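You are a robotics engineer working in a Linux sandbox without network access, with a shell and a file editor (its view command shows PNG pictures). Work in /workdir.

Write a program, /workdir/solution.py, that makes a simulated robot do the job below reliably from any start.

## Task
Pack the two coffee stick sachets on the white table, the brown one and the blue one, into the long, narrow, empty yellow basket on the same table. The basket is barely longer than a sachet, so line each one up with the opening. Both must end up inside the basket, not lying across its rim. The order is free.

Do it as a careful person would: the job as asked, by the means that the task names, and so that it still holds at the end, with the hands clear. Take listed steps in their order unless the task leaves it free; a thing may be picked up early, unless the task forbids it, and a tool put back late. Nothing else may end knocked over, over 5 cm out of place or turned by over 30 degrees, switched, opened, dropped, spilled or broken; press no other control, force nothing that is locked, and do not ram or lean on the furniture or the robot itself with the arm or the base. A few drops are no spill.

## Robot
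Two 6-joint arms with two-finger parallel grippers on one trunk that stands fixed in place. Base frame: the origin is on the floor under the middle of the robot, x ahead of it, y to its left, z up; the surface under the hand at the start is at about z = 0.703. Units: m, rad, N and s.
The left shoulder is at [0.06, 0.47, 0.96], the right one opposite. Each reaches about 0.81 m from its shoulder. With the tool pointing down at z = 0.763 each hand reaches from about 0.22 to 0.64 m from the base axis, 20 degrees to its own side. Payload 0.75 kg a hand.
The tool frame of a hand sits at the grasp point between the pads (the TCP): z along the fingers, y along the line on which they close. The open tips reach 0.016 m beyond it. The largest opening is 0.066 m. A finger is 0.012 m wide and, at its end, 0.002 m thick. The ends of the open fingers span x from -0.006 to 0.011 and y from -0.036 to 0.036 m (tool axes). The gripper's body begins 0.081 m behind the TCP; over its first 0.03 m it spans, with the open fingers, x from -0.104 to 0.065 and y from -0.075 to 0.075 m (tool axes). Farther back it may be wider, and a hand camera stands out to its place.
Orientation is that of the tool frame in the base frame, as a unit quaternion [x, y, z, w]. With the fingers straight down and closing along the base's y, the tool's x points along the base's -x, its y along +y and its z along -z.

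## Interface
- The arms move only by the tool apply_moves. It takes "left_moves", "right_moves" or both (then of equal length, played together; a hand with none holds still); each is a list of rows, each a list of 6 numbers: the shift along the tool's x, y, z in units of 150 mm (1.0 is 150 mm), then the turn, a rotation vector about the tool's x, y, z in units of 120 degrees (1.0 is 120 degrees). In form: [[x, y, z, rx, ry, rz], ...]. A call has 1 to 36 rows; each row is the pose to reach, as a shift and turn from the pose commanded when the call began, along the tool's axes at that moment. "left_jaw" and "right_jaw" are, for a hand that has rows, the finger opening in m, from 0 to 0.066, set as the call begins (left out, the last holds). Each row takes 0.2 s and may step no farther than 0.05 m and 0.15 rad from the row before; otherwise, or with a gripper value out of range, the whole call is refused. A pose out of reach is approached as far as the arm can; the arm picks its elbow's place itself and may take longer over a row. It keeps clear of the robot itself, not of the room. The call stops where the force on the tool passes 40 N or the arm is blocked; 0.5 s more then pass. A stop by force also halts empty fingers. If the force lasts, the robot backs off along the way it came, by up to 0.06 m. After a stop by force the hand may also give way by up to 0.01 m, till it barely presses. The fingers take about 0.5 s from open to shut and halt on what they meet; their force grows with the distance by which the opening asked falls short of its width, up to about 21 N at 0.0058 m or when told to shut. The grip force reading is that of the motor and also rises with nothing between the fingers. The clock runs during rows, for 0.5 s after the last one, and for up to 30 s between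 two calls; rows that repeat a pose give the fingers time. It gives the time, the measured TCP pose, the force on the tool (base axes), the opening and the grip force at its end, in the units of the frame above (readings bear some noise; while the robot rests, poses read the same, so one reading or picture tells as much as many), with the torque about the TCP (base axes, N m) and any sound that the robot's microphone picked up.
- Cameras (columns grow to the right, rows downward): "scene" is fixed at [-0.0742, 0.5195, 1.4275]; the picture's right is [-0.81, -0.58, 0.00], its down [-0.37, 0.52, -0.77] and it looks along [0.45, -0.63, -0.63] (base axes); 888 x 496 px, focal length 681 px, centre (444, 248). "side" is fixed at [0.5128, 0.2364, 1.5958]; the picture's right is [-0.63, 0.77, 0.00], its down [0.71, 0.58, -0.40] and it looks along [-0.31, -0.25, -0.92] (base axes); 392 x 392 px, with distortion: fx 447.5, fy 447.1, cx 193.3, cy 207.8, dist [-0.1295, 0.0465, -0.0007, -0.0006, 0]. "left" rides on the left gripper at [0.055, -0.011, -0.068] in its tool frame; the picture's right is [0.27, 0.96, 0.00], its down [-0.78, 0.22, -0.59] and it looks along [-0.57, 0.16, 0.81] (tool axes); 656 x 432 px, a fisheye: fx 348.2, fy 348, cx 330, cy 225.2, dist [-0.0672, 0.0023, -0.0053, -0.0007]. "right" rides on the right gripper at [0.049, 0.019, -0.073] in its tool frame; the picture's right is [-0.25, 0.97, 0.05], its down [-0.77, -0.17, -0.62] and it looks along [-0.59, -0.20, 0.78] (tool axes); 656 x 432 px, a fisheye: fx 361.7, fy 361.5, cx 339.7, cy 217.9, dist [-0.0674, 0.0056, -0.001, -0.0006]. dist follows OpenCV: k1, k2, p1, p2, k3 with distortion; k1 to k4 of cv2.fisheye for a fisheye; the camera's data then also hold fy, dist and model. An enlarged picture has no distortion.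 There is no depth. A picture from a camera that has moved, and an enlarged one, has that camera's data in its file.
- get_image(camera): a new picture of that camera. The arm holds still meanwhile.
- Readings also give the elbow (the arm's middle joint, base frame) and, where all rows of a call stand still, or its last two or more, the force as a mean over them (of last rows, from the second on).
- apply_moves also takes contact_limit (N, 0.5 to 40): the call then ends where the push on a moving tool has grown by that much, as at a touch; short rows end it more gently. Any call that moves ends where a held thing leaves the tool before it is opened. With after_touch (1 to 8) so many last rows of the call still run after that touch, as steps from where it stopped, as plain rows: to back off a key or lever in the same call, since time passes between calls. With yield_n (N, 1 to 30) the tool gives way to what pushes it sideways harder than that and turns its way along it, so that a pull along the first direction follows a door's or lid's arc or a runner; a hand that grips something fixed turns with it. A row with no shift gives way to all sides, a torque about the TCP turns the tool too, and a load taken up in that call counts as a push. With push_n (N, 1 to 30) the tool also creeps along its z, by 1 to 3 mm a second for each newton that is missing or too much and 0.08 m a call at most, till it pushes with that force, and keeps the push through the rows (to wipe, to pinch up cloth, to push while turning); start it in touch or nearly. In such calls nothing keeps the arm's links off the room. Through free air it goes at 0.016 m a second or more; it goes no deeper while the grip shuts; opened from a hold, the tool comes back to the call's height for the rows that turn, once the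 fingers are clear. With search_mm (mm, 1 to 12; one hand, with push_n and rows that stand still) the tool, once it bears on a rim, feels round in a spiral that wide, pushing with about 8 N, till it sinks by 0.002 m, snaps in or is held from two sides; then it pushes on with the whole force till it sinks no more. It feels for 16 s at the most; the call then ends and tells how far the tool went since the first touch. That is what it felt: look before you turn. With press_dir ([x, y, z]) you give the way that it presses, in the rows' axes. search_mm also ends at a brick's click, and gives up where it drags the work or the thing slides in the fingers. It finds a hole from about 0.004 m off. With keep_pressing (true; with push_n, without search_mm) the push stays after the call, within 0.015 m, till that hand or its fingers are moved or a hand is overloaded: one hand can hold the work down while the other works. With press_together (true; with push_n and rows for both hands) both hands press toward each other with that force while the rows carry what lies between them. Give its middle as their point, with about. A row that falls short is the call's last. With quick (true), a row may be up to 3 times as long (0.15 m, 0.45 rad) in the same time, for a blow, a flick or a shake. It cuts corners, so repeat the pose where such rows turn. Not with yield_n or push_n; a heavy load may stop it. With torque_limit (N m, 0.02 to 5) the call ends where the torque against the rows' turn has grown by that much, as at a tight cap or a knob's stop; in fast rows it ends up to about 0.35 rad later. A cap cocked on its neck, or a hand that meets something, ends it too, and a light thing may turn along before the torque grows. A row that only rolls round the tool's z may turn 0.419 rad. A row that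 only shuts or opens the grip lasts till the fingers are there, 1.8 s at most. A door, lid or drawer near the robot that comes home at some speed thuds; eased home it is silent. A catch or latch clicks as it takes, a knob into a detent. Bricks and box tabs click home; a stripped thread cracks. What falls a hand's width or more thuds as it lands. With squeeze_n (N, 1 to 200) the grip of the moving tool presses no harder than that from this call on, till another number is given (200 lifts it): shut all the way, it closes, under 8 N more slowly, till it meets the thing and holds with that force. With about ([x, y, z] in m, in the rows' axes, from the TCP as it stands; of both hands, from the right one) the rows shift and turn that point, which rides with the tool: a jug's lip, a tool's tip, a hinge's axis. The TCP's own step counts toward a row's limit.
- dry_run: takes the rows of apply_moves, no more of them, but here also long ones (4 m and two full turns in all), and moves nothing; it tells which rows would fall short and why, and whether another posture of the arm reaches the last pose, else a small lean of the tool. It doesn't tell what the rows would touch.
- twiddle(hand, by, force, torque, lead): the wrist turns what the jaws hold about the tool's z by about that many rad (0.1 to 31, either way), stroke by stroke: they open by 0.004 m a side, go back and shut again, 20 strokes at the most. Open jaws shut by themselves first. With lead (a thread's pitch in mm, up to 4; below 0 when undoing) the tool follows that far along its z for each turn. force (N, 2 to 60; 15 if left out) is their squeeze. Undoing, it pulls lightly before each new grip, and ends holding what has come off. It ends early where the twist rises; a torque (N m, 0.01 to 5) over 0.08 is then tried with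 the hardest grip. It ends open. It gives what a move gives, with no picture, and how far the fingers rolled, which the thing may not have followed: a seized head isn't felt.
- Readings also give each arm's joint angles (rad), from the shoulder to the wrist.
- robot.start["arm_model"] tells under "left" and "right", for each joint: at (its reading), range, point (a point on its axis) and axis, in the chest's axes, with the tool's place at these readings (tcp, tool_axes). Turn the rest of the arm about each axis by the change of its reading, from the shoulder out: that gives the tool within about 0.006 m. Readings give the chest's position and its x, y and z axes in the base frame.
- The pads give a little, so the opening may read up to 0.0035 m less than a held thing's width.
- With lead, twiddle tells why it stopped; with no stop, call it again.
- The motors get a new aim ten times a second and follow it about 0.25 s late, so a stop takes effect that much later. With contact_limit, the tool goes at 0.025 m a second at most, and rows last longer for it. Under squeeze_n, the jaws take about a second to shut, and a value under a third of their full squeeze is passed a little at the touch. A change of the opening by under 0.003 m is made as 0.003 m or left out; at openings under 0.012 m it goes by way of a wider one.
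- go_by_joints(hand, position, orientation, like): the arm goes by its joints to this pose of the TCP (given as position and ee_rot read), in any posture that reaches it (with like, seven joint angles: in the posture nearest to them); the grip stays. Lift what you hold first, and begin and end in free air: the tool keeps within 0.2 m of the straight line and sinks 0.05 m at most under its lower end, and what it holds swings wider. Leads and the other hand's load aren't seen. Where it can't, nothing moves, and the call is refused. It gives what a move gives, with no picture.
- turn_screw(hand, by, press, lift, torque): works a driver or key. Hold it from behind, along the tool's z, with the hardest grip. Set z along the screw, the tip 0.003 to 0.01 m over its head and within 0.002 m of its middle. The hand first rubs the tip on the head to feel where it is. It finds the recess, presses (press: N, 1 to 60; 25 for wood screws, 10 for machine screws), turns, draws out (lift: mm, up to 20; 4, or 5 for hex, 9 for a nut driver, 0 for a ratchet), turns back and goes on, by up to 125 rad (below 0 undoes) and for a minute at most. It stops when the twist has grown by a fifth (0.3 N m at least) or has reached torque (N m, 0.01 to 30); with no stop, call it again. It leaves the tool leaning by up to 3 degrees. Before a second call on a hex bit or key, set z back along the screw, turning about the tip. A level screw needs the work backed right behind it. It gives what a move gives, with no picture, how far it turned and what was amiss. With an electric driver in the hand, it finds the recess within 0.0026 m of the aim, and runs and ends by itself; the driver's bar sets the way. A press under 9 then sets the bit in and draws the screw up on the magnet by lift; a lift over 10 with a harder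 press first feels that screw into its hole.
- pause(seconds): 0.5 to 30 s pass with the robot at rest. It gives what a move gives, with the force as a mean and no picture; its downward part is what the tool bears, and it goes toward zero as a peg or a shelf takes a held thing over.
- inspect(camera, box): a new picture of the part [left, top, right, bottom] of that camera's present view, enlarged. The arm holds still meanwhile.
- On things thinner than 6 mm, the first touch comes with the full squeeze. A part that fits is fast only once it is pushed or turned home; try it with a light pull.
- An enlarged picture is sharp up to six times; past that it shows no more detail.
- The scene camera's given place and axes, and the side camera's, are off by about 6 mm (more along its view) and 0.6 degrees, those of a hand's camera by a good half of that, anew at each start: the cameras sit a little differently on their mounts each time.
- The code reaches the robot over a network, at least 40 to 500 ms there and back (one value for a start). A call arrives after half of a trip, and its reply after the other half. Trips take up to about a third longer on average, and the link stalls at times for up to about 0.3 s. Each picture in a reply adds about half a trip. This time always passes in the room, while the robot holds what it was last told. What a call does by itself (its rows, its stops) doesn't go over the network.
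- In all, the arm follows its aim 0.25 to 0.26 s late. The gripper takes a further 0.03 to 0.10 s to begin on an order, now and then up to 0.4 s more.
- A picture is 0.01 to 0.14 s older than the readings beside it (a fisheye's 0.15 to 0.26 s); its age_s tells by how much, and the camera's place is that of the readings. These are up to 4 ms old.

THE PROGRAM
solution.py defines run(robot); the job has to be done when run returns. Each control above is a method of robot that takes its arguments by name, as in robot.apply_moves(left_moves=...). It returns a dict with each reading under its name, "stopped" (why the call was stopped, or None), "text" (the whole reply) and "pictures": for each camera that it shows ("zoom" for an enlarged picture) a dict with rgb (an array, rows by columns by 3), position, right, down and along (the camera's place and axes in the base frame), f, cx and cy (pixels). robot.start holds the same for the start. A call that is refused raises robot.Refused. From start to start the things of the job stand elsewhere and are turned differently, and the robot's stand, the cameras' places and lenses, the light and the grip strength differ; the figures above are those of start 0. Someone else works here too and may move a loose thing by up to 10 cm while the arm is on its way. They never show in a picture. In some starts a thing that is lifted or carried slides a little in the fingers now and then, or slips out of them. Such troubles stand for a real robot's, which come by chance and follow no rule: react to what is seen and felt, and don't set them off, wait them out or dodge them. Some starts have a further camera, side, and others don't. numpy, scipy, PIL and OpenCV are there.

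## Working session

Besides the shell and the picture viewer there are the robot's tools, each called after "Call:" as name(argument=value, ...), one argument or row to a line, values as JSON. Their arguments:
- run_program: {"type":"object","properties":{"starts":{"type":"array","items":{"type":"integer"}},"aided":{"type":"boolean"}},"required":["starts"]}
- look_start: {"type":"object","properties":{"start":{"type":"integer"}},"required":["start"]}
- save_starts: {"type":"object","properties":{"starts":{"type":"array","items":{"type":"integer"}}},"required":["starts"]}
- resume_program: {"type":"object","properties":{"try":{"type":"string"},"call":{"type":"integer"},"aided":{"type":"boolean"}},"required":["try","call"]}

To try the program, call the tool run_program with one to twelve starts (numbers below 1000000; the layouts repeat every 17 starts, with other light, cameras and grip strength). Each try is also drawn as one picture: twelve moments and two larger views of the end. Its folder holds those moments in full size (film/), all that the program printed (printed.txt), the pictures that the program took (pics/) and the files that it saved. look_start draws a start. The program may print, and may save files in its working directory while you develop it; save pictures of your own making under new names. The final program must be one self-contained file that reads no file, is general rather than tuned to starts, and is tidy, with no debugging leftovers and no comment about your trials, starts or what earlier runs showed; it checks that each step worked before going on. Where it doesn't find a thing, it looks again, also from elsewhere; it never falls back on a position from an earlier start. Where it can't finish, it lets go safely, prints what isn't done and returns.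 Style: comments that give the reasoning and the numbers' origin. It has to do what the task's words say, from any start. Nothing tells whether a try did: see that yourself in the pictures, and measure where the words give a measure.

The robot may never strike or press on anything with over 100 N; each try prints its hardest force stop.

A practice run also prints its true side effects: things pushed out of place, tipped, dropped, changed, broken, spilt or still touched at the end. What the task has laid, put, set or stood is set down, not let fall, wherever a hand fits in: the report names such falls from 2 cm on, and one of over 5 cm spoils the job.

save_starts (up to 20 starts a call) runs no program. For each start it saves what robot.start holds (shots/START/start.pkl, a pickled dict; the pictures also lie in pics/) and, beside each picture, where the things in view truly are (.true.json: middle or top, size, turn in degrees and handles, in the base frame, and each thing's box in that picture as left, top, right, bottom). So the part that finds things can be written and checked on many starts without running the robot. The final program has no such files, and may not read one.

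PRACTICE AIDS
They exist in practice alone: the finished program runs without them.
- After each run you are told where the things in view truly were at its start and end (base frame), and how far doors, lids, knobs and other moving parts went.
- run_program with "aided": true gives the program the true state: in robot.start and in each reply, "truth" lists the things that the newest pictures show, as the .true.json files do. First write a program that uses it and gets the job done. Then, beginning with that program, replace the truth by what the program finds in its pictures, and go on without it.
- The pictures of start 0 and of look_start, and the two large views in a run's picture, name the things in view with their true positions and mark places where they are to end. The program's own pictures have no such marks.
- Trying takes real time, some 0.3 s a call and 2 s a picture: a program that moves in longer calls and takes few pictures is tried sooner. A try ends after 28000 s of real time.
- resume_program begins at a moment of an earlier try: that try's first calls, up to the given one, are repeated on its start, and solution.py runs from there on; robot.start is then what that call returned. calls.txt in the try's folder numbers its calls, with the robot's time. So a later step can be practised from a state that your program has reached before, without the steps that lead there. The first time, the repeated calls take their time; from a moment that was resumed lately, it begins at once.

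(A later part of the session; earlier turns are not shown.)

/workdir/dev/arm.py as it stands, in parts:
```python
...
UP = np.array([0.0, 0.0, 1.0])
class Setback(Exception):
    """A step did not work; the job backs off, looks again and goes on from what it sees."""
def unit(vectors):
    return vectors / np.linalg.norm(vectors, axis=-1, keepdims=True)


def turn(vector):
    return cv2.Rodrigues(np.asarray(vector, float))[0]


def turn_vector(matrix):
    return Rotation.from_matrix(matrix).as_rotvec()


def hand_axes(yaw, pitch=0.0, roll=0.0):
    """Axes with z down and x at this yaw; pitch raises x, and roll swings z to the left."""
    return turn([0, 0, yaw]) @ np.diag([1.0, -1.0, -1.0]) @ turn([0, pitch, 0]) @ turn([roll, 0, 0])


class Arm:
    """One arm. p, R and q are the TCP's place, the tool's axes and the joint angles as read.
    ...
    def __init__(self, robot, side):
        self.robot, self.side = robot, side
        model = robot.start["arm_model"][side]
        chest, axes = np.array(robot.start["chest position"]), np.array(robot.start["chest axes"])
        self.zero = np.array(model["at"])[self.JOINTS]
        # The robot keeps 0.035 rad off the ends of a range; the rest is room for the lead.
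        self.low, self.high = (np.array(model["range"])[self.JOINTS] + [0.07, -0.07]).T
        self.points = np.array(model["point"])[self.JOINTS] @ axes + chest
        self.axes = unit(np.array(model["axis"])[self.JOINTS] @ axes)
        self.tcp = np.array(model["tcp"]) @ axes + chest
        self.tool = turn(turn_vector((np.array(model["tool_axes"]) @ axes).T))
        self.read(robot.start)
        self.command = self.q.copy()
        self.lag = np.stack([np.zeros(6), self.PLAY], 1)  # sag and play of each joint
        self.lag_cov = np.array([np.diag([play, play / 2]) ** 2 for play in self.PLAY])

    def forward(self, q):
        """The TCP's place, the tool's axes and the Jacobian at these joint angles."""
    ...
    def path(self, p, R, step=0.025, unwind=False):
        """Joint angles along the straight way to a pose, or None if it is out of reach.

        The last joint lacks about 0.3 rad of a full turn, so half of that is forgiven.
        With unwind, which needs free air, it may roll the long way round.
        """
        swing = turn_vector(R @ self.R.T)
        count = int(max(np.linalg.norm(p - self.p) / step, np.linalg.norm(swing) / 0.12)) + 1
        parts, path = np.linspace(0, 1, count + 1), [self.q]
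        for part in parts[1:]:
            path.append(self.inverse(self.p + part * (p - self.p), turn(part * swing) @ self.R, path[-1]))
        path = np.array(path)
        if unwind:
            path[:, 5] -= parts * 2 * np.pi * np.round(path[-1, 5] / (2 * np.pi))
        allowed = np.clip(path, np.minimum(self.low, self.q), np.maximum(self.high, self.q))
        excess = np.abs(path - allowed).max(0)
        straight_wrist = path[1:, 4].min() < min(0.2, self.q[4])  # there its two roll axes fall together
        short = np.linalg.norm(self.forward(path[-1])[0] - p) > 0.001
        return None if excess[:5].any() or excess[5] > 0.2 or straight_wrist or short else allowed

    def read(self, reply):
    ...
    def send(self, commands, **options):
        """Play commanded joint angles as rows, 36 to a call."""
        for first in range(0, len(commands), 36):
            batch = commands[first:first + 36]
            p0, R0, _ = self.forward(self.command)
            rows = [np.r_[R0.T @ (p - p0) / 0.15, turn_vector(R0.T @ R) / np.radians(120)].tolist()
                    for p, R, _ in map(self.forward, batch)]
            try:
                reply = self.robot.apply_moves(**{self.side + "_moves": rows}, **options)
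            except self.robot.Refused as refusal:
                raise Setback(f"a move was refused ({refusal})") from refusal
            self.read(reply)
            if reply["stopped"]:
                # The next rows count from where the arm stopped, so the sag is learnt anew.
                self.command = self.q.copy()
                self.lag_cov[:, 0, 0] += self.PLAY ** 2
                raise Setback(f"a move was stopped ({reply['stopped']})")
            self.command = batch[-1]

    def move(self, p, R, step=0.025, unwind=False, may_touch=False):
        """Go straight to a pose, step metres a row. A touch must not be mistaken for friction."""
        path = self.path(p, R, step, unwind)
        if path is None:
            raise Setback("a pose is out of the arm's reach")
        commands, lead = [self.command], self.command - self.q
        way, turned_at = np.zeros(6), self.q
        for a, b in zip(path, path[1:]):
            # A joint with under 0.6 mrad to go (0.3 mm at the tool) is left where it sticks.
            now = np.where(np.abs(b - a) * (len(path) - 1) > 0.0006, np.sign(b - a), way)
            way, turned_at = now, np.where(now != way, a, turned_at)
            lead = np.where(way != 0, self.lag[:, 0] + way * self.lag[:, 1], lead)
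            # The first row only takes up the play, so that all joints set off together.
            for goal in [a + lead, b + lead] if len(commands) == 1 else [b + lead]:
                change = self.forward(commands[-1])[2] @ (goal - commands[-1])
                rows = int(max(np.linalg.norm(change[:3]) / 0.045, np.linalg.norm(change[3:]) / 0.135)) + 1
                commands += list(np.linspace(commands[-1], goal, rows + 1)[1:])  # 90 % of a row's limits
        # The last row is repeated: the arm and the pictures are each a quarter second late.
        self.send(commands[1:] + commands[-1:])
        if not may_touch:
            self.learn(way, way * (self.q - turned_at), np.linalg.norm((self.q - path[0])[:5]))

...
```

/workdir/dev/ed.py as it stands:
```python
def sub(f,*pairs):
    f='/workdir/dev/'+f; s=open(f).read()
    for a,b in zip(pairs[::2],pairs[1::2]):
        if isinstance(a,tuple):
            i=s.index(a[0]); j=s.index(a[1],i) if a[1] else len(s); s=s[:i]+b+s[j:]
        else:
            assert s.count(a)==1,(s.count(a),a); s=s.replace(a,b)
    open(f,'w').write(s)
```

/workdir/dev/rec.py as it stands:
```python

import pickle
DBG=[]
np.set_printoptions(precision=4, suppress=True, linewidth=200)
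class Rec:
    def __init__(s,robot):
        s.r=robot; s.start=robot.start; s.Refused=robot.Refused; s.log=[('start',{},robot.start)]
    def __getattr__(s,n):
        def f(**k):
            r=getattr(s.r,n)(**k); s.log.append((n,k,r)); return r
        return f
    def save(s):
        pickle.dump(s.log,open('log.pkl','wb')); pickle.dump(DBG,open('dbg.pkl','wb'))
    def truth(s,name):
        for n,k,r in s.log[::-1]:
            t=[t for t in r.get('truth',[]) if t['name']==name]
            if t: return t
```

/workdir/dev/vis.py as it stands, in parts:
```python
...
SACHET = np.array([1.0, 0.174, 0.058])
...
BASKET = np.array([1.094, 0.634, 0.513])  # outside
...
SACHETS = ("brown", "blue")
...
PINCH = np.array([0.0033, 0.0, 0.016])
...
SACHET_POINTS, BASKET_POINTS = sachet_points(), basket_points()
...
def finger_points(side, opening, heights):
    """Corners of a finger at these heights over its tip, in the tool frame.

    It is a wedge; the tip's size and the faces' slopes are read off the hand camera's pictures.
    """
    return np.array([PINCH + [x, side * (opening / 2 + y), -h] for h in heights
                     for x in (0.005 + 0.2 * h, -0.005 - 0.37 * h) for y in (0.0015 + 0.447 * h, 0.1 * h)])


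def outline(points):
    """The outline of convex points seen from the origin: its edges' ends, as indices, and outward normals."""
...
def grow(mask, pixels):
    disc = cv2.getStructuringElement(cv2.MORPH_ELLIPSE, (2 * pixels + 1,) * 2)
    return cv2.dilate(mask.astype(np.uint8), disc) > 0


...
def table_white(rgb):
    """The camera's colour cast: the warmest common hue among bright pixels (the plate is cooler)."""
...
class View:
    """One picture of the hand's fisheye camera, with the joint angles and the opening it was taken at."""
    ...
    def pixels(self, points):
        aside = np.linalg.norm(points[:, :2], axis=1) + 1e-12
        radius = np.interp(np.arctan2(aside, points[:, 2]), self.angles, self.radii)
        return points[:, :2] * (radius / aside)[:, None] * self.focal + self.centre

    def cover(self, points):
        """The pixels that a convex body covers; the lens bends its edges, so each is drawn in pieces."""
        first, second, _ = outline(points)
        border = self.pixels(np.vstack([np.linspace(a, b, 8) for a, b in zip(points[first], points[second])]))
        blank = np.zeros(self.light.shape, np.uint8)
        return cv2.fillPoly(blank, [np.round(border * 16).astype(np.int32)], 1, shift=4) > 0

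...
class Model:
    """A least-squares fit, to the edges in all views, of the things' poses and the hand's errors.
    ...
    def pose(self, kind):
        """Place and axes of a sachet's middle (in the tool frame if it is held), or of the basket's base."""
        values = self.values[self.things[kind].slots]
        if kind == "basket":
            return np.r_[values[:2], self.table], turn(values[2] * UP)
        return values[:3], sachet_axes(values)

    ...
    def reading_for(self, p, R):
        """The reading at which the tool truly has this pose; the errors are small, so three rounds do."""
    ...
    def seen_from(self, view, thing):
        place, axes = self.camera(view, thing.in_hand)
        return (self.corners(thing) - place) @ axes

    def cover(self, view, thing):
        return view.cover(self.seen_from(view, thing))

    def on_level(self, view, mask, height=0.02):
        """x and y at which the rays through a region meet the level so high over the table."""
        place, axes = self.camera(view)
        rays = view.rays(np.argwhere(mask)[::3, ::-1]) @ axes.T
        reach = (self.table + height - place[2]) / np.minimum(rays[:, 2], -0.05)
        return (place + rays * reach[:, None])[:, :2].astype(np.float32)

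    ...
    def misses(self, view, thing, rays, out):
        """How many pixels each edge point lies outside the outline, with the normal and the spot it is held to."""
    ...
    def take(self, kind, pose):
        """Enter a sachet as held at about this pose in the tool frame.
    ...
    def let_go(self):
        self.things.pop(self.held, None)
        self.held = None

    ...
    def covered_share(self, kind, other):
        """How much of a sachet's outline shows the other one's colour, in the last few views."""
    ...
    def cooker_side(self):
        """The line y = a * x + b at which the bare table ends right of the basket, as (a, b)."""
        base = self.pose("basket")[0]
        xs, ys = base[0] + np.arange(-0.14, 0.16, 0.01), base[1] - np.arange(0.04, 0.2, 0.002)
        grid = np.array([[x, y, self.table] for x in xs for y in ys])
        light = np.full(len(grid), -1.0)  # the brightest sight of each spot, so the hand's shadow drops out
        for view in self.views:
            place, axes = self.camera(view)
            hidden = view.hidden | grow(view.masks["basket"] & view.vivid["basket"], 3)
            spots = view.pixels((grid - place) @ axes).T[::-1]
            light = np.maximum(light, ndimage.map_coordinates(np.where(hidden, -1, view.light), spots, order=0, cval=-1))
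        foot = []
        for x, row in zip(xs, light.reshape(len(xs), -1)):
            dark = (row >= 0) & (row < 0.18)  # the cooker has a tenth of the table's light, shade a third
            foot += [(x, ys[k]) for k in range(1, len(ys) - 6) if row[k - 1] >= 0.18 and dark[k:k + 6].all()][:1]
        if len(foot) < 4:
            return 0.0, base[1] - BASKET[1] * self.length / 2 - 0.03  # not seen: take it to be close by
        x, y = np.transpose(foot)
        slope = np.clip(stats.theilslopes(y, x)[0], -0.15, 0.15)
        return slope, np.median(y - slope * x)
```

```bash
cd /workdir/dev && python - <<'E'
from ed import sub
sub('arm.py',
("        # The robot keeps 0.035","        self.points ="),
'''        # The robot itself keeps about 0.03 rad off the ends of a range.
        self.low, self.high = (np.array(model["range"])[self.JOINTS] + [0.03, -0.03]).T
''',
"        return None if excess[:5].any() or excess[5] > 0.2 or straight_wrist or short else allowed\n",
'''        return None if excess[:5].max() > 0.03 or excess[5] > 0.15 or straight_wrist or short else allowed

    def shoulder_slack(self, p, R):
        """How far the shoulder could still go down at this pose; that limits the reach at table height."""
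        shoulder, elbow, wrist = self.points[[1, 2, 4]]
        upper, fore, hand = np.linalg.norm([elbow - shoulder, wrist - elbow, self.tcp - wrist], axis=1)

        def upper_arm_angle(reach):  # from the vertical, by the law of cosines
            span = np.linalg.norm(reach)
            cosine = (upper ** 2 + span ** 2 - fore ** 2) / (2 * upper * span)
            return np.arccos(reach[2] / span) - np.arccos(cosine) if cosine < 0.975 else np.inf  # elbow stays bent

        change = upper_arm_angle(p - hand * R[:, 2] - shoulder) - upper_arm_angle(wrist - shoulder)
        return self.high[1] - self.zero[1] - change

    def reaches(self, p, R):
        """Whether a pose is in reach; the robot also knows where the arm would meet its own body."""
        path = self.path(p, R, step=0.05, unwind=True) if self.shoulder_slack(p, R) > -0.02 else None
        if path is None:
            return False
        rows = self.rows(path[::-4][::-1])
        return "fall short" not in self.robot.dry_run(**{self.side + "_moves": rows})["text"]

    def rows(self, commands):
        """Commanded joint angles in the robot's terms: shift and turn from the last command, in its axes."""
        p0, R0, _ = self.forward(self.command)
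        return [np.r_[R0.T @ (p - p0) / 0.15, turn_vector(R0.T @ R) / np.radians(120)].tolist()
                for p, R, _ in map(self.forward, commands)]
''',
"The last joint lacks about 0.3 rad","The last joint lacks 0.25 rad",
('        """Play commanded joint','            except self.robot.Refused'),
'''        """Play commanded joint angles, 36 rows to a call, and tell whether all were in reach."""
        in_reach = True
        for first in range(0, len(commands), 36):
            batch = commands[first:first + 36]
            try:
                reply = self.robot.apply_moves(**{self.side + "_moves": self.rows(batch)}, **options)
''',
"            self.command = batch[-1]\n",
'''            self.command = batch[-1]
            in_reach &= "out of reach" not in reply["text"]
        return in_reach
''',
"            for goal in [a + lead, b + lead] if len(commands) == 1 else [b + lead]:\n",
"            for goal in np.clip(([a, b] if len(commands) == 1 else [b]) + lead, self.low, self.high):\n",
"        self.send(commands[1:] + commands[-1:])\n        if not may_touch:\n","        if self.send(commands[1:] + commands[-1:]) and not may_touch:\n")
sub('vis.py',"        return slope, np.median(y - slope * x)\n","        # The cooker's side begins a little above the table, so seen at a slant it looks 0.01 m too far.\n        return slope, np.median(y - slope * x) + 0.01\n")
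E
cat > job.py <<'E'


OPEN = 0.066  # the largest opening
SQUEEZE = 8.0  # N: some fifty times a sachet's weight, yet gentle on its foil
EMPTY_BELOW = 0.004  # an opening thinner than any side of a sachet
SHEEN = 0.0015  # a sachet is that much larger than it looks, as its bevels mirror the ground
WALL, FLOOR = 0.002, 0.003  # the basket's thickness
HEADROOM = 0.02  # over the basket's rim when crossing the table; low, in case the sachet slips
ENTRY_SLOPE, RELEASE_SLOPE = 0.2, 0.05  # the far end's rise: 24 mm going in, 6 mm at the release

# The hand's body in the tool frame, after the robot's data: finger rail, motor block and camera.
BODY = np.array([[x, y, z] for xs, ys, zs in (((-0.03, 0.03), (-0.075, 0.075), (-0.081, -0.14)),
                                              ((-0.104, -0.03), (-0.03, 0.03), (-0.081, -0.14)),
                                              ((0.03, 0.075), (-0.035, 0.02), (-0.06, -0.11)))
                 for x in np.linspace(*xs, 4) for y in np.linspace(*ys, 4) for z in zs])


def finger_edges(opening):
    """Points 2 mm apart along the edges of both fingers, in the tool frame."""
    return np.vstack([finger_points(side, opening, np.arange(0, 0.08, 0.002)) for side in (-1, 1)])


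def yaw_of(direction):
    return np.arctan2(direction[1], direction[0])


class Job:
    """The left arm does the job: the right one would have to reach through the cooker.

    The hand works with its camera forward. Its bulky block then points at the robot, away from
    the boxes behind the plate. All poses here are true ones; the model turns them into readings.
    """

    # Where the hand surveys the table from: spread over the arm's reach, and above the cooker's top.
    LOOKOUTS = np.array([[0.38, 0.13, 0.97], [0.35, 0.22, 0.98], [0.38, 0.05, 1.02], [0.33, 0.1, 1.02]])

    def __init__(self, robot):
        self.robot = robot
        self.arm = Arm(robot, "left")
        self.model = Model(self.arm, robot.start["pictures"]["left"])
        self.white = None  # the camera's colour cast
        self.cooker = None  # the line of the cooker's side
        self.fingers_known = False
        self.packed = []
        self.taken_from = None  # where the held sachet lay
        # The tips go 2 mm below a sachet's middle: they hold its flat side and spare one beneath it.
        self.bite = dict.fromkeys(SACHETS, 0.002)

    @property
    def sachet_size(self):
        return SACHET * self.model.length + SHEEN

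    @property
    def room(self):
        """Half the basket's inner length and width."""
        return BASKET[:2] * self.model.length / 2 - WALL

    @property
    def loose(self):
        return [kind for kind in SACHETS if kind not in self.packed]

    # -- moving

    def go(self, p, R, **options):
        self.arm.move(*self.model.reading_for(p, R), **options)
        if self.model.held and self.arm.opening < EMPTY_BELOW:
            raise Setback(f"the {self.model.held} sachet slipped out of the fingers")

    def creep(self, p, R, tolerance=0.0012):
        """Go slowly, and correct twice at most: the joints' stick and slip allow little under a millimetre."""
        for _ in range(3):
            self.go(p, R, step=0.008)
            if np.linalg.norm(self.model.hand(self.arm.q)[0] - p) < tolerance:
                break

    def raised(self, p, R):
        """The place over p at which the fingers, and what they hold, clear the basket."""
        points = PINCH[None]
        if self.model.held:
            points = np.vstack([points, self.model.corners(self.model.things[self.model.held])])
        return p + UP * max(0.0, self.model.rim + HEADROOM - (p + points @ R.T)[:, 2].min())

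    def rise(self):
        """Draw back between the planes of the fingers, so that a leaning hand misses the basket's walls."""
        p, R = self.model.hand(self.arm.q)
        height = (self.raised(p, R) - p)[2]
        if height > 0.008:
            way = unit(UP - R[:, 1] * R[2, 1])
            self.go(p + way * height / way[2], R, step=0.012)

    def travel(self, p, R):
        """Up, across and down to a pose. The hand turns only where its block has room to swing."""
        self.rise()
        here, axes = self.model.hand(self.arm.q)
        path = self.arm.path(self.raised(p, R), R, unwind=True)
        if path is None or abs(path[-1, 5] - path[0, 5]) > 2.0:
            self.go(self.LOOKOUTS[1], hand_axes(yaw_of(axes[:, 0])))
            self.go(self.LOOKOUTS[1], hand_axes(yaw_of(R[:, 0])), unwind=True)
        elif abs(turn_vector(R @ axes.T)[2]) > 0.5 and abs(p[1] - here[1]) > 0.06:
            # Of the way's two ends, the left one is farther from the cooker.
            place, heading = (here, R) if here[1] > p[1] else (p, axes)
            turned = hand_axes(yaw_of(heading[:, 0]), 0.2)
            self.go(self.raised(place, turned), turned)
        above = self.raised(p, R)
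        self.go(above, R)
        if above[2] > p[2] + 0.001:
            self.go(p, R, step=0.012)

    def clears_cooker(self, p, R):
        body = p + BODY @ R.T
        return np.all(body[:, 1] > np.polyval(self.cooker, body[:, 0]) + 0.002)

    def clears_basket(self, points):
        """Whether a convex part of the hand stays outside the basket, or else wholly inside it."""
        base, axes = self.model.pose("basket")
        beyond = (np.abs((points[points[:, 2] < self.model.rim + 0.003] - base) @ axes)[:, :2] - self.room).max(1)
        return np.all(beyond > WALL + 0.004) or np.all(beyond < 0)

    # -- looking

    def look(self, *needed, sachets=None, fingers=False):
        """Take a picture and fit it; the needed things must be in it."""
        picture = self.robot.get_image(camera="left")["pictures"]["left"]
        if self.white is None:
            self.white = table_white(picture["rgb"])
        view = View(picture, self.arm.q, self.arm.opening, self.white)
        self.model.add(view, sachets or self.loose, fingers)
        for kind in needed:
            if kind not in view.fitted:
                raise Setback(f"no clear sight of the {kind}" + " sachet" * (kind in SACHETS))
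        return view

    def look_at(self, point, distance, yaw=0.0, pitch=0.2, roll=0.0, **options):
        """Look at a point from this far off, leaning the hand as much as reach and cooker demand."""
        # The camera looks back past the fingers, so the point goes 0.2 rad above the picture's middle.
        camera, along = self.model.mount_place, self.model.mount_axes[:, 2]
        back = camera[0] + (distance - camera[2]) * np.tan(np.arctan2(along[0], along[2]) + 0.2)
        for change in sorted(np.arange(-0.7, 0.35, 0.1), key=abs):
            for R in (hand_axes(yaw, pitch + more, roll + change) for more in (0.0, 0.2, -0.2)):
                p = self.raised(point - R @ [max(back, -0.045), 0, distance], R)
                if self.clears_cooker(p, R) and self.arm.reaches(p, R):
                    self.travel(p, R)
                    return self.look(**options)
        raise Setback("there is no place in reach to look from")

    def survey(self, first):
        """Find the basket and a loose sachet from the lookouts, beginning with the given one."""
        for place in np.roll(self.LOOKOUTS, -first, axis=0):
            if self.model.views:
                self.travel(place, hand_axes(0, 0.4))
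            else:
                self.arm.move(place, hand_axes(0, 0.4))
            view = self.look()
            if "basket" in view.fitted and (self.model.held or view.fitted & set(self.loose)):
                self.cooker = self.model.cooker_side()
                return view
        raise Setback("the basket and a loose sachet are not to be seen")

    def study(self, kind):
        """See a sachet from both sides, which gives its height and tilt and the hand's own errors."""
        if not self.fingers_known:
            # Two openings tell a shift of the camera from a turn.
            self.look_at(self.model.pose(kind)[0], 0.09, fingers=True)
            self.arm.grip(0.02)
            self.look(fingers=True)
            self.arm.grip(OPEN)
            self.fingers_known = True
        seen = set()
        for roll in (-0.25, 0.2):
            middle, axes = self.model.pose(kind)
            yaw = (yaw_of(axes[:, 0]) + 1.0) % np.pi - 1.0
            seen |= self.look_at(middle, 0.11, np.clip(yaw, -0.25, 0.9), roll=roll).fitted  # the wrist's easy range
        self.cooker = self.model.cooker_side()
        return [kind for kind in self.loose if kind in seen]

    def uppermost(self, kinds):
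        """The sachet that the other covers least, or else the higher; 1 mm counts as 1 % of cover."""
        if len(kinds) == 1:
            return kinds[0]
        return min(zip(kinds, kinds[::-1]),
                   key=lambda pair: self.model.covered_share(*pair) - 10 * self.model.pose(pair[0])[0][2])[0]

    def check_basket(self):
        """Look into the basket and note which sachets lie inside it."""
        for pitch in (0.4, 0.3, 0.5):  # at these the camera is about over the basket's middle
            base, axes = self.model.pose("basket")
            view = self.look_at(np.r_[base[:2], self.model.rim], 0.12, yaw_of(self.basket_axes()[:, 0]), pitch,
                                sachets=SACHETS)
            if "basket" in view.fitted and np.linalg.norm(self.model.pose("basket")[0] - base) < 0.015:
                break
        else:
            raise Setback("no clear sight into the basket")
        base, axes = self.model.pose("basket")
        inside, unseen = [], [kind for kind in SACHETS if kind not in view.found]
        for kind in set(SACHETS) - set(unseen):
            # All of it is seen through the opening, clear of the rim; or its fitted body is under the rim.
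            spots = self.model.on_level(view, view.found[kind], self.model.rim - self.model.table)
            through = np.mean((np.abs((spots - base[:2]) @ axes[:2, :2]) < self.room - 0.002).all(1)) > 0.995
            if kind in view.fitted and not through:
                corners = self.model.corners(self.model.things[kind])
                through = (corners[:, 2].max() < self.model.rim - 0.004
                           and np.all(np.abs((corners - base) @ axes)[:, :2] < self.room + 0.004))
            # A new one must show as a sachet; of one packed before, the other may leave only a sliver.
            if through and (kind in self.packed or kind in view.fitted or view.found[kind].sum() > 1500):
                inside.append(kind)
        self.packed = inside + [kind for kind in unseen if kind in self.packed and inside]

    # -- planning the way into the basket

    def basket_axes(self):
        """The basket's axes, with x pointing away from the robot."""
        axes = self.model.pose("basket")[1]
        return axes if axes[0, 0] > 0 else axes @ turn(np.pi * UP)

    def basket_pose(self, sachet, rake, lean, slope, height, gap):
        """The hand's pose with a sachet lined up in or over the basket, and how much room is left at its sides.

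        sachet are its corners in the tool frame and rake is the hand's pitch against it. Its far end
        rises by slope, the hand leans to the left by lean, its lowest corner is at height, and its
        near end is gap from the near wall.
        """
        base, axes = self.model.pose("basket")[0], self.basket_axes()
        R = hand_axes(0, slope, -lean) @ turn([0, rake, 0])
        sachet, fingers = sachet @ R.T, self.released_fingers @ R.T
        z = height - sachet[:, 2].min()
        # The wedge of the fingers must fit where it is under the rim. The sachet keeps 6 mm
        # more, as the rounded corners would shorten its room.
        sides = np.r_[fingers[fingers[:, 2] + z < self.model.rim, 1], sachet[:, 1] - 0.006, sachet[:, 1] + 0.006]
        shift = [gap - self.room[0] - sachet[:, 0].min(), -(sides.min() + sides.max()) / 2, z - base[2]]
        back = fingers[fingers[:, 2] + z < self.model.rim, 0].min(initial=0) + shift[0] + self.room[0]
        return base + axes @ shift, axes @ R, min(self.room[1] - np.ptp(sides) / 2, back - 0.002)

    def plan_release(self, sachet, rake):
        """The lean with which the sachet gets lowest in the basket, and that height; None if none gets it in.

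        Leaning takes the finger rail off the cooker and lengthens the reach, but the fingers then fit less deep.
        """
        rest = self.model.table + FLOOR + len(self.packed) * self.sachet_size[2] + 0.001
        gap = self.room[0] - self.sachet_size[0] / 2
        true_p, true_R = self.model.hand(self.arm.q)
        best = None
        for lean in np.arange(0, 0.61, 0.05):
            ceiling = self.model.rim - 0.004 - np.ptp(sachet @ (hand_axes(0, RELEASE_SLOPE, -lean) @ turn([0, rake, 0]))[2])
            for height in np.arange(rest, best[1] if best else ceiling, 0.002):
                p, R, spare = self.basket_pose(sachet, rake, lean, RELEASE_SLOPE, height, gap)
                if (spare > 0.0015 and self.clears_cooker(p, R)
                        and self.arm.shoulder_slack(p + self.arm.p - true_p, R @ true_R.T @ self.arm.R) > 0):
                    best = lean, height
                    break
        return best

    def plan_hold(self):
        """Where along the sachet and at what rake to hold it, so that it gets low in the basket."""
        options = []
        for offset in (0.01, -0.012):  # toward the far end shows that end; toward the near one gains reach
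            for rake in (0.15, 0.3, 0.45):
                sachet = PINCH + (SACHET_POINTS * self.model.length - [offset, 0, 0.002]) @ turn([0, rake, 0])
                plan = self.plan_release(sachet, rake)
                if plan:  # the first choices give way only to a gain of some millimetres
                    options.append((plan[1] + 0.01 * rake - 0.1 * offset, offset, rake))
        if not options:
            raise Setback("the basket is out of the arm's reach")
        return min(options)[1:]

    # -- picking

    def grasp_pose(self, kind, heading, offset, rake, lean):
        """The hand's pose and opening for a pinch across the sachet, with the tool's x along this heading."""
        middle, axes = self.model.pose(kind)
        along = axes[:, 0] * np.sign(axes[:, 0] @ heading)
        level = hand_axes(yaw_of(along), np.arcsin(along[2]))
        across = level.T @ axes[:, 1]
        roll = np.clip((np.arctan2(across[2], across[1]) + np.pi / 4) % (np.pi / 2) - np.pi / 4, -0.45, 0.45)
        face = level @ turn([roll, 0, 0])
        spot = middle + face @ [offset, 0, self.bite[kind]]
        # Each finger stands 5 mm off, or in the middle of the gap if the other sachet lies close by.
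        width, margins = self.sachet_size[1], [0.005, 0.005]
        for other in set(self.loose) & set(self.model.things) - {kind}:
            aside = self.aside(other, spot, face)
            if 0 < abs(aside) - width < 0.012:
                margins[int(aside > 0)] = max((abs(aside) - width) / 2 - 0.001, 0.0015)
        R = face @ turn([-lean, 0, 0]) @ turn([0, rake, 0])
        return spot + R[:, 1] * (margins[1] - margins[0]) / 2 - R @ PINCH, R, width + sum(margins)

    def aside(self, kind, spot, face):
        """How far from a spot, along the line on which the fingers close, a sachet's axis passes."""
        middle, axes = self.model.pose(kind)
        at, way = (middle - spot) @ face, axes[:, 0] @ face
        return at[1] - at[0] * way[1] / way[0] if abs(way[0]) > 0.7 else np.inf

    def choose_grasp(self, kind):
        """The grasp nearest to the planned hold that is in reach and touches nothing."""
        offset, best_rake = self.plan_hold()
        along, options = self.model.pose(kind)[1][:, 0], []
        for heading in (along, -along):
            for rake in (0.0, 0.15, 0.3, 0.45):
                for lean in (0.0, 0.15, -0.15, 0.3, -0.3):
                    p, R, opening = self.grasp_pose(kind, heading, offset, rake, lean)
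                    body = p + BODY @ R.T
                    if self.clears_cooker(p, R) and self.clears_basket(body) and body[:, 2].min() > self.model.table + 0.025:
                        # As a last resort a finger may nudge the basket.
                        nudges = not self.clears_basket(p + finger_edges(opening) @ R.T)
                        cost = abs(rake - best_rake) + 2 * abs(lean) + 0.3 * abs(yaw_of(heading) - 0.5) + 2 * nudges
                        options.append((cost, p, R, (heading, offset, rake, lean)))
        for _, p, R, grasp in sorted(options, key=lambda option: option[0]):
            if self.arm.reaches(*self.model.reading_for(p, R)):
                return grasp
        raise Setback(f"the {kind} sachet lies where the hand can't take it")

    def pick(self, kind):
        grasp = self.choose_grasp(kind)
        p, R, opening = self.grasp_pose(kind, *grasp)
        away = unit(UP - R[:, 1] * R[2, 1])
        self.travel(p + 0.05 * away, R)
        self.arm.grip(opening)
        # Close in with a look after each step, till the tips hover in line 1 cm over its top.
        for step in range(5):
            self.look(kind)
            before, (p, R, _) = p, self.grasp_pose(kind, *grasp)
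            if np.linalg.norm(p - before) > 0.012:
                raise Setback(f"the {kind} sachet has moved")
            if step and abs((self.model.hand(self.arm.q)[0] - p) @ R[:, 1]) < 0.0015:
                break
            self.creep(p + 0.016 * away, R)
        self.go(p, R, step=0.005, may_touch=True)
        self.arm.grip(0.0, squeeze_n=SQUEEZE)
        self.arm.grip(0.0)  # a limited squeeze closes slowly
        (p, R), (middle, axes) = self.model.hand(self.arm.q), self.model.pose(kind)
        if not EMPTY_BELOW < self.arm.opening < self.sachet_size[1] + 0.004:
            self.bite[kind] += 0.002 if self.arm.opening <= EMPTY_BELOW else -0.002
            self.arm.grip(opening)
            raise Setback(f"the fingers did not close on the {kind} sachet alone")
        others = [other for other in self.loose if other != kind]
        stacked = [other for other in others if other not in self.model.things
                   or abs(self.aside(other, p, R)) < self.sachet_size[1] / 2]
        along = R.T @ axes[:, 0] * np.sign(R[:, 0] @ axes[:, 0])
        self.model.take(kind, np.r_[R.T @ (middle - p), 0, -np.arcsin(along[2]), 0])
        self.taken_from = middle
        self.go(p + 0.016 * away, R, step=0.006, may_touch=True)
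        for other in stacked:
            # Step aside while still low, to see that the one beneath has stayed behind.
            self.go(p + 0.022 * away + 0.03 * R[:, 1] * np.sign(R[1, 1]), R, step=0.01)
            view = self.look()
            clear = ~grow(self.model.cover(view, self.model.things[kind]), 12)
            if (view.found.get(other, False) & clear).sum() < 1000:  # a tenth of what a sachet shows here
                self.go(p + 0.016 * away, R, step=0.01)
                self.go(p + 0.001 * away, R, step=0.005, may_touch=True)
                self.release(opening)
                self.bite[kind] -= 0.002
                raise Setback("both sachets seem to have come up together")
        self.rise()

    # -- placing

    def release(self, opening):
        self.arm.grip(opening)
        self.model.let_go()

    def hold(self):
        """The held sachet's corners in the tool frame, and the hand's rake against it."""
        thing = self.model.things[self.model.held]
        return self.model.corners(thing), np.arcsin(self.model.pose(self.model.held)[1][2, 0])

    def look_while_inserting(self):
        """Look, and make sure that neither the basket nor the sachet in the fingers has shifted much."""
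        base, sachet = self.model.pose("basket")[0], self.hold()[0]
        self.look("basket", self.model.held)
        if np.linalg.norm(self.model.pose("basket")[0] - base) > 0.012:
            raise Setback("the basket has moved")
        if np.linalg.norm(self.hold()[0] - sachet, axis=1).max() > 0.01:
            raise Setback(f"the {self.model.held} sachet has shifted in the fingers")

    def place(self):
        """Put the near end in first, bring it up to the near wall, and then lower the far end past the rim.

        That leaves nearly all of the spare length to the far end, the only one that could catch.
        """
        rim = self.model.rim
        for step in range(5):
            plan = self.plan_release(*self.hold())
            if plan is None:
                self.put_down()
                raise Setback("held like this, the sachet can't be got into the basket")
            # 25 mm forward, the camera sees the far wall too.
            p, R, _ = self.basket_pose(*self.hold(), plan[0], ENTRY_SLOPE, rim + HEADROOM, 0.025)
            if step and np.linalg.norm(self.model.hand(self.arm.q)[0] - p) < 0.012:
                break
            self.travel(p, R)
            self.look("basket", self.model.held)
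            self.cooker, rim = self.model.cooker_side(), self.model.rim
        else:
            raise Setback("the basket does not stay in place")
        lean, lowest = plan
        spare = self.room[0] - self.model.length / 2
        tilt = self.sachet_size[1] * np.sin(lean)  # by so much one side of the sachet is higher
        for height, gap in ((rim + 0.006, 0.012), (rim - 0.005 - tilt / 2, 0.01), (rim - 0.012, 0.0025)):
            self.go(*self.basket_pose(*self.hold(), lean, ENTRY_SLOPE, height, gap)[:2], step=0.008)
        for _ in range(4):
            self.look_while_inserting()
            p, R, _ = self.basket_pose(*self.hold(), lean, ENTRY_SLOPE, rim - 0.012, 0.0025)
            miss = (self.model.hand(self.arm.q)[0] - p) @ self.basket_axes()
            if abs(miss[0]) < 0.0015 and abs(miss[1]) < 0.003:
                break
            self.creep(p, R)
        if lowest < rim - 0.036:  # here the far end's middle is 7 mm under the rim
            self.go(*self.basket_pose(*self.hold(), lean, ENTRY_SLOPE - 0.03, rim - 0.032, 0.0025)[:2], step=0.005, may_touch=True)
        self.go(*self.basket_pose(*self.hold(), lean, RELEASE_SLOPE, lowest, spare)[:2], step=0.005, may_touch=True)
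        # Had an end caught on the rim, the sachet would have swung in the fingers or held the hand up.
        self.look(self.model.held)
        p, R = self.model.hand(self.arm.q)
        corners = (p + self.hold()[0] @ R.T - self.model.pose("basket")[0]) @ self.basket_axes()
        if np.any(np.abs(corners).max(0) > np.r_[self.room + 0.004, rim - self.model.table]):
            raise Setback(f"the {self.model.held} sachet did not go all the way in")
        self.release(self.sachet_size[1] + 0.005)
        self.rise()

    def put_down(self):
        """Lay the held sachet on the plate, or where it came from, pointing away from the robot."""
        spot = self.taken_from[:2]
        if "plate" in self.model.things:
            spot = self.model.values[self.model.things["plate"].slots][:2]
        R = hand_axes(0, np.clip(self.hold()[1], -0.2, 0.5))
        # Across the plate's well a sachet's middle is 15 mm over the table; the soft arm yields if it touches sooner.
        p = np.r_[spot, self.model.table + 0.016] - R @ self.model.pose(self.model.held)[0]
        self.travel(p + 0.02 * UP, R)
        self.go(p, R, step=0.005, may_touch=True)
        self.release(self.sachet_size[1] + 0.01)
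        self.rise()

    # -- the whole job

    def get_ready(self):
        """Take the right hand out of the way, and turn the left one's camera forward, both in free air."""
        right = Arm(self.robot, "right")
        right.move(np.array([0.25, right.p[1] - 0.02, 1.06]), right.R)  # back from over the cooker
        right.move(np.array([0.2, -0.25, 1.08]), right.R)  # toward its own shoulder
        self.arm.move(self.LOOKOUTS[1], hand_axes(0.9 * np.pi))
        self.arm.move(self.LOOKOUTS[1], hand_axes(0))

    def pack_one(self, attempt):
        """Get one more sachet into the basket, from whatever state the last attempt has left."""
        if self.model.held and self.arm.opening < EMPTY_BELOW:
            self.model.let_go()
        if self.model.views:
            self.rise()
        if self.model.held:
            base = self.model.pose("basket")[0]
            if "basket" not in self.look_at(np.r_[base[:2] + [0, 0.03], self.model.rim], 0.1, pitch=0.3).fitted:
                self.survey(attempt)
        else:
            self.arm.grip(OPEN)
            if self.taken_from is not None:
                self.check_basket()
                self.taken_from = None
                if not self.loose:
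                    return
            view = self.survey(attempt)
            seen = self.study(max(view.fitted & set(self.loose), key=lambda kind: view.found[kind].sum()))
            if not seen:
                raise Setback("the sachet is not where it was seen")
            self.pick(self.uppermost(seen))
        self.place()

    def finish(self):
        """Leave nothing in the fingers and the hand clear."""
        if self.model.held and self.arm.opening >= EMPTY_BELOW:
            self.put_down()
        self.model.let_go()
        if self.model.views:
            self.travel(self.LOOKOUTS[1], hand_axes(0))


def run(robot):
    job = Job(robot)
    job.get_ready()
    setbacks = 0
    for _ in range(16):
        try:
            job.pack_one(setbacks)
        except Setback as setback:
            print(f"Trying again: {setback}.")
            setbacks += 1
        if not job.loose:
            break
    try:
        job.finish()
    except Setback as setback:
        print(f"The hand could not be cleared: {setback}.")
    print("Not in the basket: the " + " and the ".join(job.loose) + " sachet." if job.loose
          else "Both sachets lie in the basket.")
E
python - <<'E'
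from ed import sub
sub('job.py',"self.released_fingers @ R.T","finger_edges(self.sachet_size[1] + 0.005) @ R.T",
("def finger_edges","def yaw_of"),'''# Points 2 mm apart along the edges of the shut fingers.
FINGER_EDGES = {side: finger_points(side, 0.0, np.arange(0, 0.08, 0.002)) for side in (-1, 1)}


def finger_edges(opening):
    return np.vstack([points + [0, side * opening / 2, 0] for side, points in FINGER_EDGES.items()])


''',"for z in zs])\n\n\n","for z in zs])\n")
E
cat > dbg.py <<'E'

_run=run; _add=Model.add; _go=Job.go; _grip=Arm.grip; _cg=Job.choose_grasp; _cb=Job.check_basket
LOG=open('dbg.txt','w'); REC=[None]
def say(*a): print(*a,file=LOG,flush=True)
def f(a,k=1e3,s='%.1f'): return ' '.join(s%x for x in np.ravel(a)*k)
def draw(m,v):
    im=np.clip(v.image,0,255).astype(np.uint8)[...,::-1].copy()
    for th,rays,out in v.sightings:
        P=m.seen_from(v,th); a,b,_=outline(P)
        B=np.vstack([np.linspace(x,y,8) for x,y in zip(P[a],P[b])])
        cv2.polylines(im,[np.round(v.pixels(B)*16).astype(np.int32)],True,(255,0,255),1,cv2.LINE_AA,4)
        for p,e in zip(v.pixels(rays),m.misses(v,th,rays,out)[0]): cv2.circle(im,tuple(np.round(p).astype(int).tolist()),1,(0,255,0) if abs(e)<1.5 else (0,0,255),-1)
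    cv2.putText(im,str(len(m.views)-1),(5,25),0,.9,(0,255,255),2)
    return im
import sys,time
def caller():
    fr=sys._getframe(2); n=[]
    while fr and fr.f_code.co_name not in('pack_one','run'): n.append(fr.f_code.co_name); fr=fr.f_back
    return '<'.join(x for x in n if x not in('look','look_at','cb'))[:24]
def add(m,v,*a,**k):
    old=dict(m.things); t=time.process_time(); _add(m,v,*a,**k); t=time.process_time()-t
    cv2.imwrite('v%02d.jpg'%(len(m.views)-1),draw(m,v))
    T=REC[0].log[-1][2].get('truth') or []
    o='V%d c%d %s fit=%s bad=%s new=%s'%(len(m.views)-1,len(REC[0].log)-1,caller(),','.join(sorted(k[:2] for k in v.fitted)),','.join(k[:2] for k in v.found if k not in v.fitted),','.join(k[:2] for k in old if old[k] is not m.things[k] and k!=m.held))
    S=[t for t in T if t['name']=='coffee stick']; B=[t for t in T if t['name']=='yellow basket']
    if m.held:
        x=m.values[m.things[m.held].slots]; o+=' held '+f(x[:3])+' | '+f(x[3:6],1,'%.2f'); p,R=m.hand(v.q); b,ax=m.pose('basket'); ax=ax if ax[0,0]>0 else ax@turn(np.pi*UP)
        rel=(p+R@x[:3]-b)@ax; o+=' rel '+f(rel)
        if S and B:
            b=np.r_[B[0]['centre'][:2],B[0]['foot_top_z'][0]]; s=min(S,key=lambda s:np.linalg.norm((s['centre']-b)@ax-rel))
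            o+=' true '+f((s['centre']-b)@ax)+' tilt %d dyaw %.0f'%(s['tilt'],(s['yaw']-B[0]['yaw'])%180-90)+' B '+f(b,1e3,'%.0f')+' t%d'%B[0]['tilt']
    else:
        for k in SACHETS:
            if k in v.fitted: x=m.values[m.things[k].slots]; o+=' %s '%k[:2]+f(x[:3]-m.table*UP,1e3,'%.0f')+' '+f(x[3:6],1,'%.2f')
        if S: o+=' true '+';'.join(f(np.array(s['centre'])-UP*REC[0].truth('yellow basket')[0]['foot_top_z'][0],1e3,'%.0f')+' t%d'%s['tilt'] for s in S)
    say(o)
def go(j,p,R,**k):
    try: _go(j,p,R,**k)
    finally:
        P,Q=j.model.hand(j.arm.q)
        if k.get('step',1)<0.009 or np.linalg.norm(P-p)>0.005: say('   go',caller(),'z',f(p[2]-j.model.table),'err',f(P-p),'rot',f(np.linalg.norm(turn_vector(Q@R.T))),'q',f(j.arm.q[[1,4,5]],1,'%.2f'),'w',f(j.arm.opening),'OUT' if 'out of reach' in REC[0].log[-1][2]['text'] else '')
def grip(a,o,**k):
    _grip(a,o,**k)
    if o<0.06: say('   grip',f(o),'->',f(a.opening),REC[0].log[-1][2]['left_grasp_force'])
def cg(j,k):
    t=time.process_time(); g=_cg(j,k); say('GRASP',k,f(g[0],1,'%.2f'),g[1:],'cpu %.1f'%(time.process_time()-t),'L',f(j.model.length),'wall',f(j.model.pose('basket')[0][1]-np.polyval(j.cooker,j.model.pose('basket')[0][0]))); return g
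def cb(j):
    _cb(j); say('PACKED',j.packed)
Model.add=add; Job.go=go; Arm.grip=grip; Job.choose_grasp=cg; Job.check_basket=cb
def sinit(s,msg): Exception.__init__(s,msg); say('SETBACK',msg)
Setback.__init__=sinit
def run(robot):
    r=REC[0]=Rec(robot)
    try: _run(r)
    finally: r.save()
E
cat > mk.sh <<'E'
cd /workdir/dev
if [ "$1" = final ]; then cat arm.py vis.py job.py > ../solution.py; else cat arm.py vis.py job.py rec.py dbg.py $1 > ../solution.py; fi
python -m py_compile ../solution.py; rm -rf ../__pycache__
E
sh mk.sh
```

```text
(no output)
```

Call:
run_program(
  starts=[1,8],
  aided=true,
)

```text
start 1: the program ran to its end; ended at 248 s after 207 calls; force stops 0; side effects: none; picture: runs/009_start1/film.png
truly, at the start (base frame, m): coffee stick middle [0.42, 0.222, 0.721], turned 96.0 degrees; yellow basket middle [0.375, 0.01, 0.733], turned -171.0 degrees; coffee stick middle [0.427, 0.168, 0.721], turned 96.0 degrees; green noodle cooker cook key middle [0.476, -0.097, 0.961], slid to -0.0 (shut 0.0, open 0.003); green noodle cooker water key middle [0.482, -0.152, 0.961], slid to -0.0 (shut 0.0, open 0.003); green noodle cooker stop key middle [0.488, -0.207, 0.961], slid to -0.0 (shut 0.0, open 0.003); green noodle cooker middle [0.502, -0.15, 0.829], turned -84.0 degrees; blue plate middle [0.424, 0.195, 0.711], turned -174.0 degrees; green noodle cooker tank middle [0.647, -0.134, 0.849], turned -84.0 degrees; bowl lid carton middle [0.7, 0.186, 1.073], turned -174.0 degrees; bag with spare napkins middle [0.661, 0.175, 1.277]; napkin box middle [0.709, 0.187, 0.837], turned -174.0 degrees
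truly, at the end (base frame, m): coffee stick middle [0.374, -0.004, 0.709], turned 105.0 degrees; yellow basket middle [0.372, 0.01, 0.733], turned -172.0 degrees; coffee stick middle [0.423, 0.195, 0.719], turned 89.0 degrees; blue plate middle [0.424, 0.195, 0.711], turned -173.0 degrees; green noodle cooker stop key middle [0.488, -0.207, 0.961], slid to -0.0 (shut 0.0, open 0.003); green noodle cooker water key middle [0.482, -0.152, 0.961], slid to -0.0 (shut 0.0, open 0.003); green noodle cooker cook key middle [0.476, -0.097, 0.961], slid to -0.0 (shut 0.0, open 0.003); bowl lid carton middle [0.7, 0.186, 1.073], turned -174.0 degrees; napkin box middle [0.709, 0.187, 0.837], turned -174.0 degrees; kettle switch middle [0.539, -0.432, 0.975], turned to 0.0 degrees (shut 0.0, open 14.0); green noodle cooker middle [0.502, -0.15, 0.829], turned -84.0 degrees; black tea box middle [0.52, -0.53, 0.95], turned -160.0 degrees
truly, parts that move: green noodle cooker cook key slides from 0 (shut) to 3 (open) mm: -0 at the start, -0 to -0 on the way, -0 at the end; green noodle cooker water key slides from 0 (shut) to 3 (open) mm: -0 at the start, -0 to -0 on the way, -0 at the end; green noodle cooker stop key slides from 0 (shut) to 3 (open) mm: -0 at the start, -0 to -0 on the way, -0 at the end; kettle switch turns from 0 (shut) to 14 (open) degrees: 0 at the start, 0 to 0 on the way, 0 at the end
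Trying again: no clear sight of the blue sachet.
Trying again: no clear sight of the blue sachet.
Trying again: no clear sight of the blue sachet.
Trying again: no clear sight of the blue sachet.
Trying again: no clear sight of the blue sachet.
Trying again: no clear sight of the blue sachet.
Trying again: no clear sight of the blue sachet.
Trying again: no clear sight of the blue sachet.
Trying again: no clear sight of the blue sachet.
Trying again: no clear sight of the blue sachet.
Trying again: no clear sight of the blue sachet.
Trying again: no clear sight of the blue sachet.
Trying again: no clear sight of the blue sachet.
Trying again: no clear sight of the blue sachet.
Trying again: no clear sight of the blue sachet.
Not in the basket: the blue sachet.

start 8: the program ran to its end; ended at 359 s after 272 calls; force stops 0; side effects: none; picture: runs/009_start8/film.png
truly, at the start (base frame, m): coffee stick middle [0.445, 0.155, 0.728], turned 84.0 degrees; yellow basket middle [0.435, -0.047, 0.739], turned 5.0 degrees; coffee stick middle [0.438, 0.101, 0.728], turned 84.0 degrees; green noodle cooker cook key middle [0.452, -0.167, 0.969], slid to -0.0 (shut 0.0, open 0.003); green noodle cooker water key middle [0.45, -0.222, 0.969], slid to -0.0 (shut 0.0, open 0.003); green noodle cooker stop key middle [0.448, -0.277, 0.969], slid to -0.0 (shut 0.0, open 0.003); green noodle cooker middle [0.47, -0.223, 0.837], turned -92.0 degrees; green noodle cooker tank middle [0.616, -0.229, 0.856], turned -92.0 degrees; blue plate middle [0.442, 0.128, 0.718], turned 174.0 degrees; bowl lid carton middle [0.714, 0.08, 1.097], turned 178.0 degrees; electric kettle middle [0.542, -0.49, 1.036], turned -167.0 degrees; bag with spare napkins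 middle [0.674, 0.076, 1.301]; kettle base middle [0.567, -0.485, 0.956], turned -167.0 degrees; paper cup carton middle [0.763, -0.242, 0.96], turned -92.0 degrees
truly, at the end (base frame, m): coffee stick middle [0.426, -0.052, 0.717], turned 100.0 degrees; yellow basket middle [0.425, -0.041, 0.739], turned 1.0 degrees; coffee stick middle [0.44, 0.128, 0.727], turned 91.0 degrees; green noodle cooker stop key middle [0.448, -0.277, 0.969], slid to -0.0 (shut 0.0, open 0.003); green noodle cooker water key middle [0.45, -0.222, 0.969], slid to -0.0 (shut 0.0, open 0.003); green noodle cooker cook key middle [0.452, -0.167, 0.969], slid to -0.0 (shut 0.0, open 0.003); blue plate middle [0.441, 0.128, 0.718], turned 173.0 degrees; green noodle cooker middle [0.47, -0.223, 0.837], turned -92.0 degrees; bowl lid carton middle [0.714, 0.08, 1.097], turned 178.0 degrees; napkin box middle [0.724, 0.08, 0.853], turned 178.0 degrees; electric kettle middle [0.542, -0.49, 1.036], turned -167.0 degrees; kettle lid middle [0.564, -0.486, 1.114], turned to -0.0 degrees (shut 0.0, open 82.0); black tea box middle [0.443, -0.611, 0.958], turned -166.0 degrees; kettle base middle [0.567, -0.485, 0.956], turned -167.0 degrees
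truly, parts that move: green noodle cooker cook key slides from 0 (shut) to 3 (open) mm: -0 at the start, -0 to -0 on the way, -0 at the end; green noodle cooker water key slides from 0 (shut) to 3 (open) mm: -0 at the start, -0 to -0 on the way, -0 at the end; green noodle cooker stop key slides from 0 (shut) to 3 (open) mm: -0 at the start, -0 to -0 on the way, -0 at the end; kettle lid turns from 0 (shut) to 82 (open) degrees: -0 at the start, -0 to -0 on the way, -0 at the end
Trying again: no clear sight of the brown sachet.
Trying again: no clear sight of the brown sachet.
Trying again: no clear sight of the blue sachet.
Trying again: no clear sight of the blue sachet.
Trying again: no clear sight of the blue sachet.
Trying again: no clear sight of the blue sachet.
Trying again: no clear sight of the blue sachet.
Trying again: no clear sight of the blue sachet.
Trying again: no clear sight of the blue sachet.
Trying again: no clear sight of the blue sachet.
Trying again: no clear sight of the blue sachet.
Trying again: no clear sight of the blue sachet.
Trying again: no clear sight of the blue sachet.
Trying again: no clear sight of the blue sachet.
Trying again: no clear sight of the blue sachet.
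Not in the basket: the blue sachet.
```

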